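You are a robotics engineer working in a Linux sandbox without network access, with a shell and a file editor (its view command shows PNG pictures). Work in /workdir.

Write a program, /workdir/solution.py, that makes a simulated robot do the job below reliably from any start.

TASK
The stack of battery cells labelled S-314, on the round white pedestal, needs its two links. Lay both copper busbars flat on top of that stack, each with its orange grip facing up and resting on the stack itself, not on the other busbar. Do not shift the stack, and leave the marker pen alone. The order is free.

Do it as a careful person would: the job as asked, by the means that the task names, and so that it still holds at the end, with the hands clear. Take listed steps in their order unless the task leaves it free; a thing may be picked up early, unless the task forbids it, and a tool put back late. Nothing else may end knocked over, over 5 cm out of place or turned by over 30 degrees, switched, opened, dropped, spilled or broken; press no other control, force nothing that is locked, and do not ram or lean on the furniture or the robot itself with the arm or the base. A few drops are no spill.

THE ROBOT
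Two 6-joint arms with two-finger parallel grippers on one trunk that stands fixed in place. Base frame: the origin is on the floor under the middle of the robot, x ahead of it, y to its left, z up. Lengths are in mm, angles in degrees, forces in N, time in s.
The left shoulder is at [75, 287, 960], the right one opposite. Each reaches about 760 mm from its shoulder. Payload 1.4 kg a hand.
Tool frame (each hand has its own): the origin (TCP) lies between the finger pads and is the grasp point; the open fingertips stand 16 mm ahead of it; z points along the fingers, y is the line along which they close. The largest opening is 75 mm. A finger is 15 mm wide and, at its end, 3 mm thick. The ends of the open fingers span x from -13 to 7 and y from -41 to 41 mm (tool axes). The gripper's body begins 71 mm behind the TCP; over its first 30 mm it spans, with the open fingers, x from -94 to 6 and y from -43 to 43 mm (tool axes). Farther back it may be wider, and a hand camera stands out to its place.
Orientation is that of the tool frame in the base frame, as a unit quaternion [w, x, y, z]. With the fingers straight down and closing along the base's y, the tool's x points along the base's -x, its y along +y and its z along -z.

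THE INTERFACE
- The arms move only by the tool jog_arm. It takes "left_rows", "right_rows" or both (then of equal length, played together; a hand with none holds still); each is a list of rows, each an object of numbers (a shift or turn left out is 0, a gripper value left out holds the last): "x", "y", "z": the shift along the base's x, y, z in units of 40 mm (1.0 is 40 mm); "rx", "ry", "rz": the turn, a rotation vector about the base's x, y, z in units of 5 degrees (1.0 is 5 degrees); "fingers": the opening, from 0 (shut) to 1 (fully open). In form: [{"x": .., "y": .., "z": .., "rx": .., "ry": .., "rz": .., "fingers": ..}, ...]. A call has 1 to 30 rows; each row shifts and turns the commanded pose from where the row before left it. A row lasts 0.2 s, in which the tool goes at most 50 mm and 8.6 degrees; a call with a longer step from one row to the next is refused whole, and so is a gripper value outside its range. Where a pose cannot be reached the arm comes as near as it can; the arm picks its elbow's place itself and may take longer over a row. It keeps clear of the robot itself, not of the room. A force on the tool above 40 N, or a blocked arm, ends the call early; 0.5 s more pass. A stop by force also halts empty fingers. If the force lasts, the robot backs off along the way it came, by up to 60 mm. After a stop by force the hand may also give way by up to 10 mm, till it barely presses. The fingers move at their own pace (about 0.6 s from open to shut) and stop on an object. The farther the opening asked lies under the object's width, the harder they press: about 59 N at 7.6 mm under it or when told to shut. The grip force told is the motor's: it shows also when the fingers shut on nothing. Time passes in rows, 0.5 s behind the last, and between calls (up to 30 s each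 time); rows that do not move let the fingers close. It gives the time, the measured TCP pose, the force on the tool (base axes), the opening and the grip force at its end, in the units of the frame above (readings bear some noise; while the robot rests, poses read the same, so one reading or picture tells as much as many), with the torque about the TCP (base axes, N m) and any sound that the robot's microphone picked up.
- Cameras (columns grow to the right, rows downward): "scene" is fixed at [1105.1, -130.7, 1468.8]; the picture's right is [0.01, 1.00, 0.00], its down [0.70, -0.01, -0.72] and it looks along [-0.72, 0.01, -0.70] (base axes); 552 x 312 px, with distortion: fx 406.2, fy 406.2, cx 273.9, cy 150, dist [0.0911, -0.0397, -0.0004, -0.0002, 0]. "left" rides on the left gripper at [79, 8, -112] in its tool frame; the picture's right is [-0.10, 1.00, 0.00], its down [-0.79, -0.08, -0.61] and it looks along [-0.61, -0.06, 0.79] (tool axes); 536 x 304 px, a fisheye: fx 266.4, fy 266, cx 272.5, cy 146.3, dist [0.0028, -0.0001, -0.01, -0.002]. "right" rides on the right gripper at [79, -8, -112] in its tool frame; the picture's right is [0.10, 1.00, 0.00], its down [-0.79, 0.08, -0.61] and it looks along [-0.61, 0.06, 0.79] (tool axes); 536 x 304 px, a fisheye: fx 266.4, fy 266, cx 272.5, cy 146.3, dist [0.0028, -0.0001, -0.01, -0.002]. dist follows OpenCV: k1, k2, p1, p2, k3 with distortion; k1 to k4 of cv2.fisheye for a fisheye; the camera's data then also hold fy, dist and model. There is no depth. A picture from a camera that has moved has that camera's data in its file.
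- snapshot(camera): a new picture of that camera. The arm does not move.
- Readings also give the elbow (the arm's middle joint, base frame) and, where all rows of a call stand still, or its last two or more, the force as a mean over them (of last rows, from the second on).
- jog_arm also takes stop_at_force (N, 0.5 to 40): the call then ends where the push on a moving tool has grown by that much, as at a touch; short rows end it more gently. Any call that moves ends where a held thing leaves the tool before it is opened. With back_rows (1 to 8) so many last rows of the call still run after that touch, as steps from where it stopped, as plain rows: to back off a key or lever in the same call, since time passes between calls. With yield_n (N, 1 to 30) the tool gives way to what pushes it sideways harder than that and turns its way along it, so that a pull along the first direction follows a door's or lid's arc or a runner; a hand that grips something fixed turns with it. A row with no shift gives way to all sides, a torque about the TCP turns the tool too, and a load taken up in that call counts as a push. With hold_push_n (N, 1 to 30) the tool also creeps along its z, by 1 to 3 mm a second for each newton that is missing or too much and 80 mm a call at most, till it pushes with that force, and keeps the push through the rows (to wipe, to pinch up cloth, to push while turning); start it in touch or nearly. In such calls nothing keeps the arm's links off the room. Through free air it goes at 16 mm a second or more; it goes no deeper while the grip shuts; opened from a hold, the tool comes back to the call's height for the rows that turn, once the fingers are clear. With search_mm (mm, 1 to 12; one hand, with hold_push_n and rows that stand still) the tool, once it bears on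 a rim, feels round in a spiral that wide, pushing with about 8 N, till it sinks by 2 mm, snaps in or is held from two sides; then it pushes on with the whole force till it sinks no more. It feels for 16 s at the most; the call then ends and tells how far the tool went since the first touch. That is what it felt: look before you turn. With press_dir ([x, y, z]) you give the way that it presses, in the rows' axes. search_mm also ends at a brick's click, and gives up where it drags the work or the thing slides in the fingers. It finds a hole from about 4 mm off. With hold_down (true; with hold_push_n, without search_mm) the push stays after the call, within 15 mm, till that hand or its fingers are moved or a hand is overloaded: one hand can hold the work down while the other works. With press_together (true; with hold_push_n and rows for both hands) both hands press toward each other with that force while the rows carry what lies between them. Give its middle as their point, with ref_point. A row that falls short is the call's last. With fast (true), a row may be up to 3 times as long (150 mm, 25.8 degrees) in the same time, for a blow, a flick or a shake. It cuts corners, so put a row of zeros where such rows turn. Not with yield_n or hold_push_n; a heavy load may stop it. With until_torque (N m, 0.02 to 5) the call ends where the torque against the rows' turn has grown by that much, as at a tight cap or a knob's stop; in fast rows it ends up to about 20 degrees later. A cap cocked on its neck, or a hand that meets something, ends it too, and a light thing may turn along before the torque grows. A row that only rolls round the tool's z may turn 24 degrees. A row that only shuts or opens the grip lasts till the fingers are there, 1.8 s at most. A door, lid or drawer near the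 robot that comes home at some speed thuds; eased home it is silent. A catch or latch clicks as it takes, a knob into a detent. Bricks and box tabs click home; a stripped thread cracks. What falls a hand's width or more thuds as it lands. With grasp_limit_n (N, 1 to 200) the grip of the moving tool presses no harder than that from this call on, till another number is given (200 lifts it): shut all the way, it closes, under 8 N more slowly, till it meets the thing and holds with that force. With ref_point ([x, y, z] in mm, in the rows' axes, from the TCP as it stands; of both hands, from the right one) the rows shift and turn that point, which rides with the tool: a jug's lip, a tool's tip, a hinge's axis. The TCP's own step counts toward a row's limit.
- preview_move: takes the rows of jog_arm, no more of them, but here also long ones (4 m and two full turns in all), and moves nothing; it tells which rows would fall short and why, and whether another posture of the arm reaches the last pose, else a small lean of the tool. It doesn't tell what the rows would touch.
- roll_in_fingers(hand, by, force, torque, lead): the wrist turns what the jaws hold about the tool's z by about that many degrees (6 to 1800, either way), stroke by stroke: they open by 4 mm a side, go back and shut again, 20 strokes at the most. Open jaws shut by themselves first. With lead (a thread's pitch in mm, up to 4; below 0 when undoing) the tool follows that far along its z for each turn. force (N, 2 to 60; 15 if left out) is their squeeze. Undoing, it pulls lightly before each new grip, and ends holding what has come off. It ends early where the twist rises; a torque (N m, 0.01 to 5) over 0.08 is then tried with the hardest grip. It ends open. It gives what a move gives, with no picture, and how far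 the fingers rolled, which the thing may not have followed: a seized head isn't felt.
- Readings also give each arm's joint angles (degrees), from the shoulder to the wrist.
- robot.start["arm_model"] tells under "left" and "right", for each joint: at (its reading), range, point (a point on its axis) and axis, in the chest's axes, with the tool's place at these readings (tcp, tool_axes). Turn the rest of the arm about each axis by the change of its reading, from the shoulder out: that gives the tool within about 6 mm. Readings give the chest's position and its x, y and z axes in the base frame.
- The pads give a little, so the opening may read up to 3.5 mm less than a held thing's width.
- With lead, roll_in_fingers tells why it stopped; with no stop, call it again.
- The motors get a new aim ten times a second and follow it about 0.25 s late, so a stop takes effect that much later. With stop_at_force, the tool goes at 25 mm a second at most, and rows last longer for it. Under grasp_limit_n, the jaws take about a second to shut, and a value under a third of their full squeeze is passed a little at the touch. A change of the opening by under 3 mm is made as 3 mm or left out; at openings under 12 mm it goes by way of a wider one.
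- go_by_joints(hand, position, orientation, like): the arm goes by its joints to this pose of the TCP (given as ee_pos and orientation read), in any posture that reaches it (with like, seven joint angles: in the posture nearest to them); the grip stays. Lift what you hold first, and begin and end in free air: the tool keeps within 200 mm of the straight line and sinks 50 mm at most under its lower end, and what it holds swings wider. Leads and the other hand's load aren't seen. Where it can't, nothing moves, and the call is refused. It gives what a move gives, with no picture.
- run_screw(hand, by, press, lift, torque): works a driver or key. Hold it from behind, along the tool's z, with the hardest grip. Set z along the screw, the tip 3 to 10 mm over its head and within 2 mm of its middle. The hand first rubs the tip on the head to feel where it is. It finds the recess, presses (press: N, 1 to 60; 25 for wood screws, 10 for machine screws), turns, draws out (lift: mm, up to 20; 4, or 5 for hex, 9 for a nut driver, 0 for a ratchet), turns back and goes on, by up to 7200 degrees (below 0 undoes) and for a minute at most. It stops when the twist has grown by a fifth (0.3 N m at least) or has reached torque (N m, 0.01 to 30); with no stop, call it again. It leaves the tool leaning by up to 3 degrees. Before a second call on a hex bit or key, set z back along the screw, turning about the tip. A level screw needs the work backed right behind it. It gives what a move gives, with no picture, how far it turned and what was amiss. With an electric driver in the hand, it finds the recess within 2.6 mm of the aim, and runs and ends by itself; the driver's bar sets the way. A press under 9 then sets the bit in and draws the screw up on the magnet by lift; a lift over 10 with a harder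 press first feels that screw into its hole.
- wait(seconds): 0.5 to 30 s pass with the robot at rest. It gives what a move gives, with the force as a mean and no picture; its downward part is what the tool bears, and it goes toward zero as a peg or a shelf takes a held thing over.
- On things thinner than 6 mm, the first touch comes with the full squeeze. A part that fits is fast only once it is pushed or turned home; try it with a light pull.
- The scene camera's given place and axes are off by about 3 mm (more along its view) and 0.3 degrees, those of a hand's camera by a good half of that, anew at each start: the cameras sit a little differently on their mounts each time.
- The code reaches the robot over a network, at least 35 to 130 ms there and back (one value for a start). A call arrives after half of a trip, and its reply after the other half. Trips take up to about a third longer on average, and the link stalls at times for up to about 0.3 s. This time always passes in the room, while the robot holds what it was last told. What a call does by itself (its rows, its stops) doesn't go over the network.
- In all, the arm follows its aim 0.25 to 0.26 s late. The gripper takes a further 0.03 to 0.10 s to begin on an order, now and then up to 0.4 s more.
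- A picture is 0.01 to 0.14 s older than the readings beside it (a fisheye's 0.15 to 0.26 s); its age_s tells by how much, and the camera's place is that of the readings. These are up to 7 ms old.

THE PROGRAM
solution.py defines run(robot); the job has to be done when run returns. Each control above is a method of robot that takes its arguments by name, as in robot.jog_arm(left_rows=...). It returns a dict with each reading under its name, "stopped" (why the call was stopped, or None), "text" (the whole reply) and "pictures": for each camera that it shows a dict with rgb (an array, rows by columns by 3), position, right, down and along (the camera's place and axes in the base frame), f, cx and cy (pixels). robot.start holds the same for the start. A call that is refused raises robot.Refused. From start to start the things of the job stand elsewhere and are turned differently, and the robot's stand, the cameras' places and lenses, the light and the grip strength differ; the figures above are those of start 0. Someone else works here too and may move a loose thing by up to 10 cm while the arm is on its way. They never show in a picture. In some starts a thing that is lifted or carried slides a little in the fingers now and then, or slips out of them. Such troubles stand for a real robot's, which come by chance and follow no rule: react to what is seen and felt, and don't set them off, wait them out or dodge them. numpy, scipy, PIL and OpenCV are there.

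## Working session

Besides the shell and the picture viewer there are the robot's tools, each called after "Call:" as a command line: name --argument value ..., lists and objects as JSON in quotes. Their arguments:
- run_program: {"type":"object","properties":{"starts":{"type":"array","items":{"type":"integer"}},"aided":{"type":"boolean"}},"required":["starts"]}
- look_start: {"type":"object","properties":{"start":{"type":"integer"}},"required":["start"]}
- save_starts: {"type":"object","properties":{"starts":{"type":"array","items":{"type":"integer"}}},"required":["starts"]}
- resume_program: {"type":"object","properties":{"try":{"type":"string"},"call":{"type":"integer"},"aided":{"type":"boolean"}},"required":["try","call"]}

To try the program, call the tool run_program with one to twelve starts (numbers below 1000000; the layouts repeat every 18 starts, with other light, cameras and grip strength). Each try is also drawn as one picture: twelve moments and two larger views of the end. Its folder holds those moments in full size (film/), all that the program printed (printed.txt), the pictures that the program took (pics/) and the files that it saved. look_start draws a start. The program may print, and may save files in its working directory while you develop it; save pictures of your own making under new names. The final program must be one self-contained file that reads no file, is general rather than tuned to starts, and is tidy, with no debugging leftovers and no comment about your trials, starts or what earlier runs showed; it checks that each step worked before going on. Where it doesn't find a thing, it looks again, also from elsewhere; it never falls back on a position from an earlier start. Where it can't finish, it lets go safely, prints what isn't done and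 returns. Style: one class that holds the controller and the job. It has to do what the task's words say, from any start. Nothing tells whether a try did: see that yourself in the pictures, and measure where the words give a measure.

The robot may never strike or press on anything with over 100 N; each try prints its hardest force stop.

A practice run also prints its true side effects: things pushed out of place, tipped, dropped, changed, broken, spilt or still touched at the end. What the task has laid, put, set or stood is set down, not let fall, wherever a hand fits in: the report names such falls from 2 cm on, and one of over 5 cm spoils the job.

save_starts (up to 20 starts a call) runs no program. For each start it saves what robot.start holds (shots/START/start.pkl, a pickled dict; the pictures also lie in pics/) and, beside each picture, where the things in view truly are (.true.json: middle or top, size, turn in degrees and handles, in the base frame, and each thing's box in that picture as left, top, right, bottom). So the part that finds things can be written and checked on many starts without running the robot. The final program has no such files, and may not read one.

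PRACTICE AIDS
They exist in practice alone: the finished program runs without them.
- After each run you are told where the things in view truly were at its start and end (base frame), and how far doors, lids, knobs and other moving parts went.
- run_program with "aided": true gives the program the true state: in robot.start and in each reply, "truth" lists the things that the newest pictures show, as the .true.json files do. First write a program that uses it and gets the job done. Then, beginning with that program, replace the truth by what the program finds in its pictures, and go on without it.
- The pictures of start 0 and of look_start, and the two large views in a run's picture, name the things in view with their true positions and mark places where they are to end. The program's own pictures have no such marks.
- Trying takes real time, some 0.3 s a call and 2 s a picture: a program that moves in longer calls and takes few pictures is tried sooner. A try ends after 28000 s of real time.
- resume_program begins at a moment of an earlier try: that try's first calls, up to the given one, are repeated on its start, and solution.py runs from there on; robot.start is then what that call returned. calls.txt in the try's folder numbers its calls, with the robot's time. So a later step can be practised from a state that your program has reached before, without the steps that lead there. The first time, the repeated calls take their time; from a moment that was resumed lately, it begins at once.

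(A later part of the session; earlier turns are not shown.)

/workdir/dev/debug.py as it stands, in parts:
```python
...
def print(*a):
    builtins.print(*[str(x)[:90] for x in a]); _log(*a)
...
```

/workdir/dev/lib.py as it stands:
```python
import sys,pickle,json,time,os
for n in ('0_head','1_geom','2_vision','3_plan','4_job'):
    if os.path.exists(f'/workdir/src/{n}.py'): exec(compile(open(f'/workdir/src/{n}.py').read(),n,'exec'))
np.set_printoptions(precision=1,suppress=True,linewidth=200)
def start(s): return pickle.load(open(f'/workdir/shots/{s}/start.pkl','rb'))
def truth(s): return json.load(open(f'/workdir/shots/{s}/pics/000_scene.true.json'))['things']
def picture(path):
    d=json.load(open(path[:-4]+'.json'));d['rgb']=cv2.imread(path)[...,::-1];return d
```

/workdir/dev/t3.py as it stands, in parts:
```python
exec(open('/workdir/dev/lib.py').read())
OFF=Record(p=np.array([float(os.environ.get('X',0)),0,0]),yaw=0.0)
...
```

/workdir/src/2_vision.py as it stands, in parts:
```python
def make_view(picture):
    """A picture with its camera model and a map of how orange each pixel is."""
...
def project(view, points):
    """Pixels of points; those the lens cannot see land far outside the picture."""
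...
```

View /workdir/m0.png

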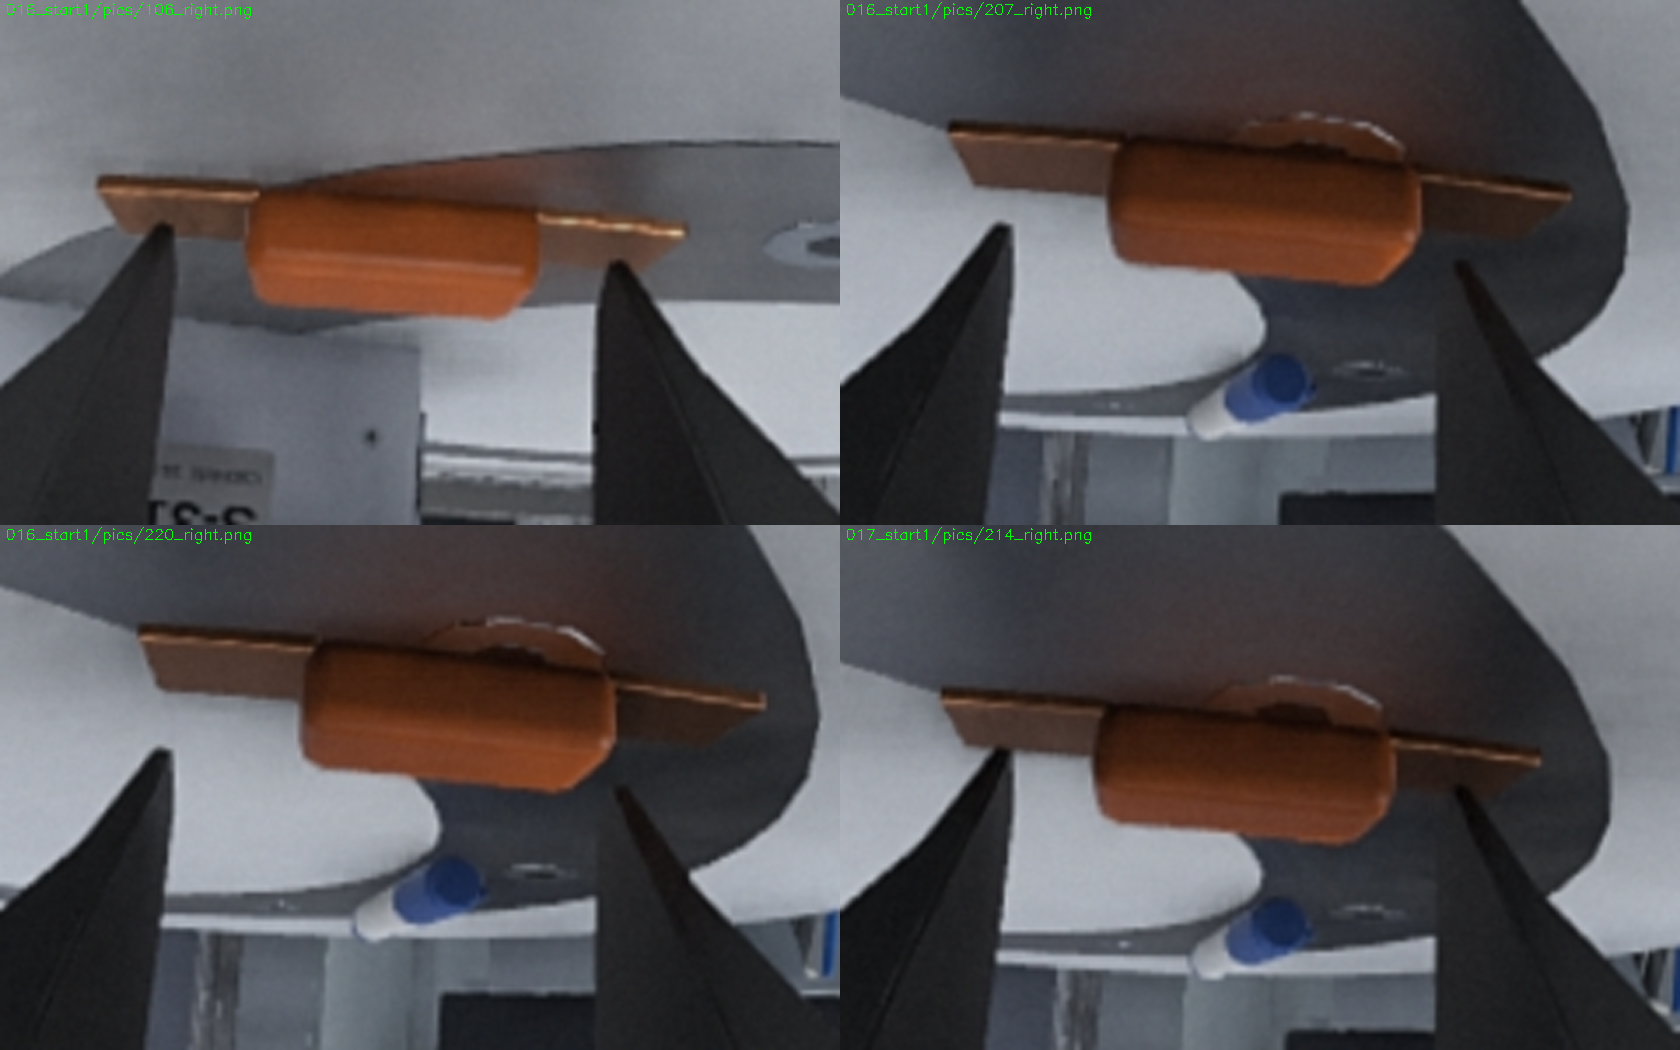

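```bash
cd /workdir; python3 - <<'E'
import glob,re
for f in sorted(glob.glob('runs/01[3-6]*/log.txt')):
    L=open(f).read().splitlines(); out=[]
    for i,l in enumerate(L):
        if ' touch_down' in l and i+1<len(L) and (' correct' in L[i+1] or 'let_go' in L[i+1]):
            T=re.findall(r'\[(\d+) (-?\d+) (\d+) y(-?\d+) t(\d+)\]',l)
            out.append(('L' if 'correct' in L[i+1] else 'S')+','.join(f'{t[2]}/{t[4]}' for t in T if t[2] not in('777',) and t[4]!='0' or (t[4]=='0' and int(t[2]) not in range(866,875) and t[2]!='777')))
    print(f[5:-8],' '.join(out))
E
```

```text
014_start1 L873/24 L873/24 S780/5 L873/25 L873/26
014_start2 L879/39 L879/39 L879/39 S871/4,779/3 L871/4,878/39
014_start3 L874/37 L874/36 S S778/3 L874/35
014_start7 L878/37 L878/35 S871/4,778/2 L871/4,877/36 L871/4,877/36
014_start8 S L875/35 L875/34 L875/34 S779/3 L880/36
014_start9 S782/2 L877/30 S871/4,778/5 L871/4,879/28
015_start10 S778/3 S779/5 L876/22 L876/21 L877/21 S L872/19 L872/21
015_start11 L878/33 L877/32 S871/4 L871/4,877/32 L871/4,877/32
015_start12 L878/37 L878/39 L871/4,879/39
015_start13 S778/4 L874/35 L874/34 S L879/34 L879/35
015_start14 L873/25 L873/25 S778/4 L873/26
015_start15 L875/39 L875/39 S778/2 L880/40
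015_start16 L874/36 L874/36 S L882/34 L879/35 L879/35
015_start17 L873/27 L873/27 S L873/24
015_start22 S778/1 L877/37
015_start23 S779/4 L879/36 L875/41 L874/40 L875/40 L875/40 S813/1 S814/1 S792/1
015_start30 L878/39 L879/37,871/4
015_start6 L873/23 L873/23 L874/36
016_start1 S S L873/24 L873/24 S S780/4 S779/3 S779/3 S S779/3 S778/2 S780/4 S779/2 S S779/3 S S779/2 S779/3 S779/2
016_start10 S778/6 L877/24 L876/24 S780/4 S L873/30 L873/26
016_start22 L875/45
016_start23 L882/50 L877/52 L875/52 S782/6 L880/44 L880/44
016_start4 S779/3 L875/48 S778/3 S S782/90
016_start5 S779/4 L875/43 L875/42 S779/3 L879/34 L879/33
```

```bash
cd /workdir; for r in 015_start22 016_start22 016_start4; do echo == $r; ls runs/$r/pics | grep png | tr '\n' ' '; echo; grep -n -B1 -A4 -m3 "t90\|t18[0-9]\|t17[0-9]" runs/$r/log.txt | cut -c1-200 | head -14; done
```

```text
== 015_start22
000_left.png 000_right.png 000_scene.png 003_scene.png 006_scene.png 007_right.png 009_right.png 014_right.png 017_right.png 022_scene.png 025_scene.png 026_right.png 028_right.png 033_right.png 036_right.png 039_right.png 040_scene.png 052_scene.png 055_scene.png 056_right.png 058_right.png 063_right.png 066_right.png 069_right.png 070_scene.png 078_scene.png 084_scene.png 087_scene.png 088_right.png 090_right.png 096_right.png 098_right.png 103_right.png 105_right.png 111_right.png 115_scene.png 117_scene.png 118_right.png 120_right.png 124_right.png 128_scene.png 130_scene.png 131_right.png 133_right.png 137_right.png 139_right.png 142_scene.png 144_scene.png 145_right.png 147_right.png 151_right.png 153_right.png 157_scene.png 159_scene.png 160_right.png 162_right.png 166_right.png 168_right.png 171_scene.png 173_scene.png 174_right.png 176_right.png 180_right.png 
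8-Setback: stopped in row 8 (right hand): the held thing left the tool; the commanded pose is now the measured one.
9:32 survey stack [ 809.4 -132.1] y45 [ 655.4 -207.7  770. ] y39 m0.07 s1.07 | [681.9 -17.7 770. ] y110 m0.11 s1.08 [655 -211 777 y-141 t0] [683 -21 777 y110 t180]
10:32 choose_grasp right ends=False cost 16 head 39 tilt 45 layer right [655 -211 777 y-141 t0] [683 -21 777 y110 t180]
11:38 sight d[10.9  3.6 -4.6] E[ 0.  -2.1 -0.1] miss[-58.5   4.5  51.3] m0.02 str426 [655 -211 777 y-141 t0] [683 -21 777 y110 t180]
12-41 sight d[11.2  7.5 -3.8] E[-1.5 -3.  -0.8] miss[-9.8 -6.1 20.3] m0.01 str457 [655 -211 777 y-141 t0] [683 -21 777 y110 t180]
13-44 touch_down err [ 0.7 -1.4  6.5] str453 [655 -211 777 y-141 t0] [683 -21 777 y110 t180]
14-44 sight d[12.   6.8 -2.9] E[ 0.2 -2.   0.6] miss[-3.3  0.3  5.5] m0.01 str454 [655 -211 777 y-141 t0] [683 -21 777 y110 t180]
15-48 check_hold [ 9.7 -0.3 21.3] rot[-67.6   1.5 -61.4] w24.1 [653 -211 810 y-141 t0] [683 -21 777 y110 t180]
== 016_start22
000_left.png 000_right.png 000_scene.png 003_scene.png 006_scene.png 007_right.png 009_right.png 014_right.png 018_right.png 021_right.png 022_scene.png 029_scene.png 035_scene.png 038_scene.png 039_right.png 041_right.png 046_right.png 050_right.png 054_scene.png 055_scene.png 057_right.png 060_right.png 062_right.png 066_left.png 069_left.png 073_scene.png 074_right.png 077_scene.png 078_scene.png 080_right.png 083_right.png 085_right.png 089_left.png 091_left.png 096_scene.png 097_right.png 099_scene.png 100_scene.png 102_right.png 104_right.png 107_right.png 110_left.png 113_left.png 117_scene.png 118_right.png 120_scene.png 121_scene.png 123_right.png 125_right.png 128_right.png 131_left.png 133_left.png 137_scene.png 138_right.png 140_scene.png 141_scene.png 143_right.png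 145_right.png 147_right.png 151_left.png 153_left.png 157_scene.png 158_right.png 
20-Setback: stopped in row 15 (right hand): the held thing left the tool; the commanded pose is now the measured one.
21:99 search a busbar [ 631.7 -177.9  770. ] [637 -180 782 y-178 t90] [799 -139 868 y118 t0]
22:99 survey stack [ 809.2 -132.1] y45 [ 799.8 -136.5  863.5] y118 m0.07 s1.15 mg10 way[  9.7 -34.7 -33.6] laid=True | [ 631.7 -177.9  770. ] y-1 m0.22 s1.01 [637 -180 782 y-178 t90] [799 -139 868 y11
23:99 choose_grasp right ends=False cost 14 head -1 tilt 45 layer right [637 -180 782 y-178 t90] [799 -139 868 y118 t0]
24-Setback: the busbar is not where it was seen.
25-137 search a busbar [ 632.1 -177.9  770. ] [637 -180 782 y-178 t90] [799 -139 868 y118 t0]
26-137 survey stack [ 809.2 -132.1] y45 [ 799.8 -136.5  863.5] y118 m0.08 s1.15 mg10 way[  9.8 -34.7 -33.8] laid=True | [ 632.1 -177.9  770. ] y-1 m0.22 s1.01 [637 -180 782 y-178 t90] [799 -139 868 y1
27-137 choose_grasp right ends=False cost 34 head -1 tilt 45 layer right [637 -180 782 y-178 t90] [799 -139 868 y118 t0]
== 016_start4
000_left.png 000_right.png 000_scene.png 004_scene.png 007_scene.png 010_scene.png 013_scene.png 014_right.png 016_right.png 021_right.png 024_right.png 027_right.png 028_scene.png 040_scene.png 043_scene.png 044_right.png 046_right.png 051_right.png 054_right.png 057_right.png 058_scene.png 064_scene.png 070_scene.png 073_scene.png 074_left.png 076_left.png 081_left.png 084_left.png 087_left.png 088_scene.png 101_scene.png 103_scene.png 104_right.png 106_right.png 110_right.png 135_scene.png 137_scene.png 138_right.png 140_right.png 144_right.png 148_right.png 174_scene.png 176_scene.png 177_right.png 179_scene.png 181_scene.png 182_right.png 184_scene.png 187_scene.png 188_left.png 191_scene.png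 193_scene.png 194_right.png 196_scene.png 198_scene.png 199_right.png 
55-Setback: stopped in row 10 (right hand): the held thing left the tool; the commanded pose is now the measured one.
56:209 touch_down err [ 1.3  0.7 -3.7] str481 [802 -136 868 y124 t0] [596 -128 782 y129 t90]
57:212 let_go  [802 -136 868 y124 t0] [596 -128 782 y129 t90]
58:212 put_back  [802 -136 868 y124 t0] [596 -128 782 y129 t90]
59-218 survey stack [ 807.6 -138.2] y45 [ 802.3 -139.1  863.5] y124 m0.06 s1.16 mg10 way[ 19.4 -40.2 -43.9] laid=True | [ 587.  -132.8  770. ] y131 m0.28 s1.04 [802 -136 868 y124 t0] [596 -128 782 y12
60-218 choose_grasp right ends=True cost 2 head 401 tilt 45 layer right [802 -136 868 y124 t0] [596 -128 782 y129 t90]
61-Setback: the busbar is not where it was seen.
62-230 survey stack [ 807.6 -138.3] y45 [ 802.3 -139.1  863.5] y124 m0.06 s1.16 mg10 way[ 19.4 -40.2 -44. ] laid=True | [ 587.  -132.8  770. ] y131 m0.28 s1.04 [802 -136 868 y124 t0] [596 -128 782 y12
```

```bash
cd /workdir; cat > dev/crop.py <<'E'
exec(open('/workdir/dev/lib.py').read())
# usage: crop.py cols  path x y z ...   zoomed crops round a point -> m0.png
a=sys.argv[2:]; cols=int(sys.argv[1]); ims=[]
for i in range(0,len(a),4):
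    v=make_view(picture(a[i])); p=np.array(list(map(float,a[i+1:i+4])))
    half=int(max(20,75*v.K[0,0]/np.linalg.norm(p-v.position))); c=np.round(project(v,p[None])[0]).astype(int)
    big=cv2.copyMakeBorder(v.rgb[...,::-1].copy(),400,400,400,400,0)
    im=cv2.resize(big[c[1]+400-half*3//4:c[1]+400+half*3//4,c[0]+400-half:c[0]+400+half],(440,330),interpolation=cv2.INTER_CUBIC)
    cv2.putText(im,a[i][5:-4].replace('/pics',''),(5,14),0,0.5,(0,255,0),1);ims.append(im)
while len(ims)%cols: ims.append(0*ims[0])
cv2.imwrite('/workdir/m0.png',np.vstack([np.hstack(ims[i:i+cols]) for i in range(0,len(ims),cols)]))
E
A=runs/015_start22/pics; B=runs/016_start22/pics; C=runs/016_start4/pics
python3 dev/crop.py 4 $A/022_scene.png 683 -21 777 $A/022_scene.png 655 -211 777 $A/088_right.png 683 -21 777 $A/090_right.png 683 -21 777 $A/118_right.png 683 -21 777 $A/120_right.png 683 -21 777 $B/054_scene.png 637 -180 777 $B/074_right.png 637 -180 777 $C/174_scene.png 596 -128 777 $C/177_right.png 596 -128 777 $C/188_left.png 596 -128 777 $B/069_left.png 637 -180 777 && echo ok
```

```text
ok
```

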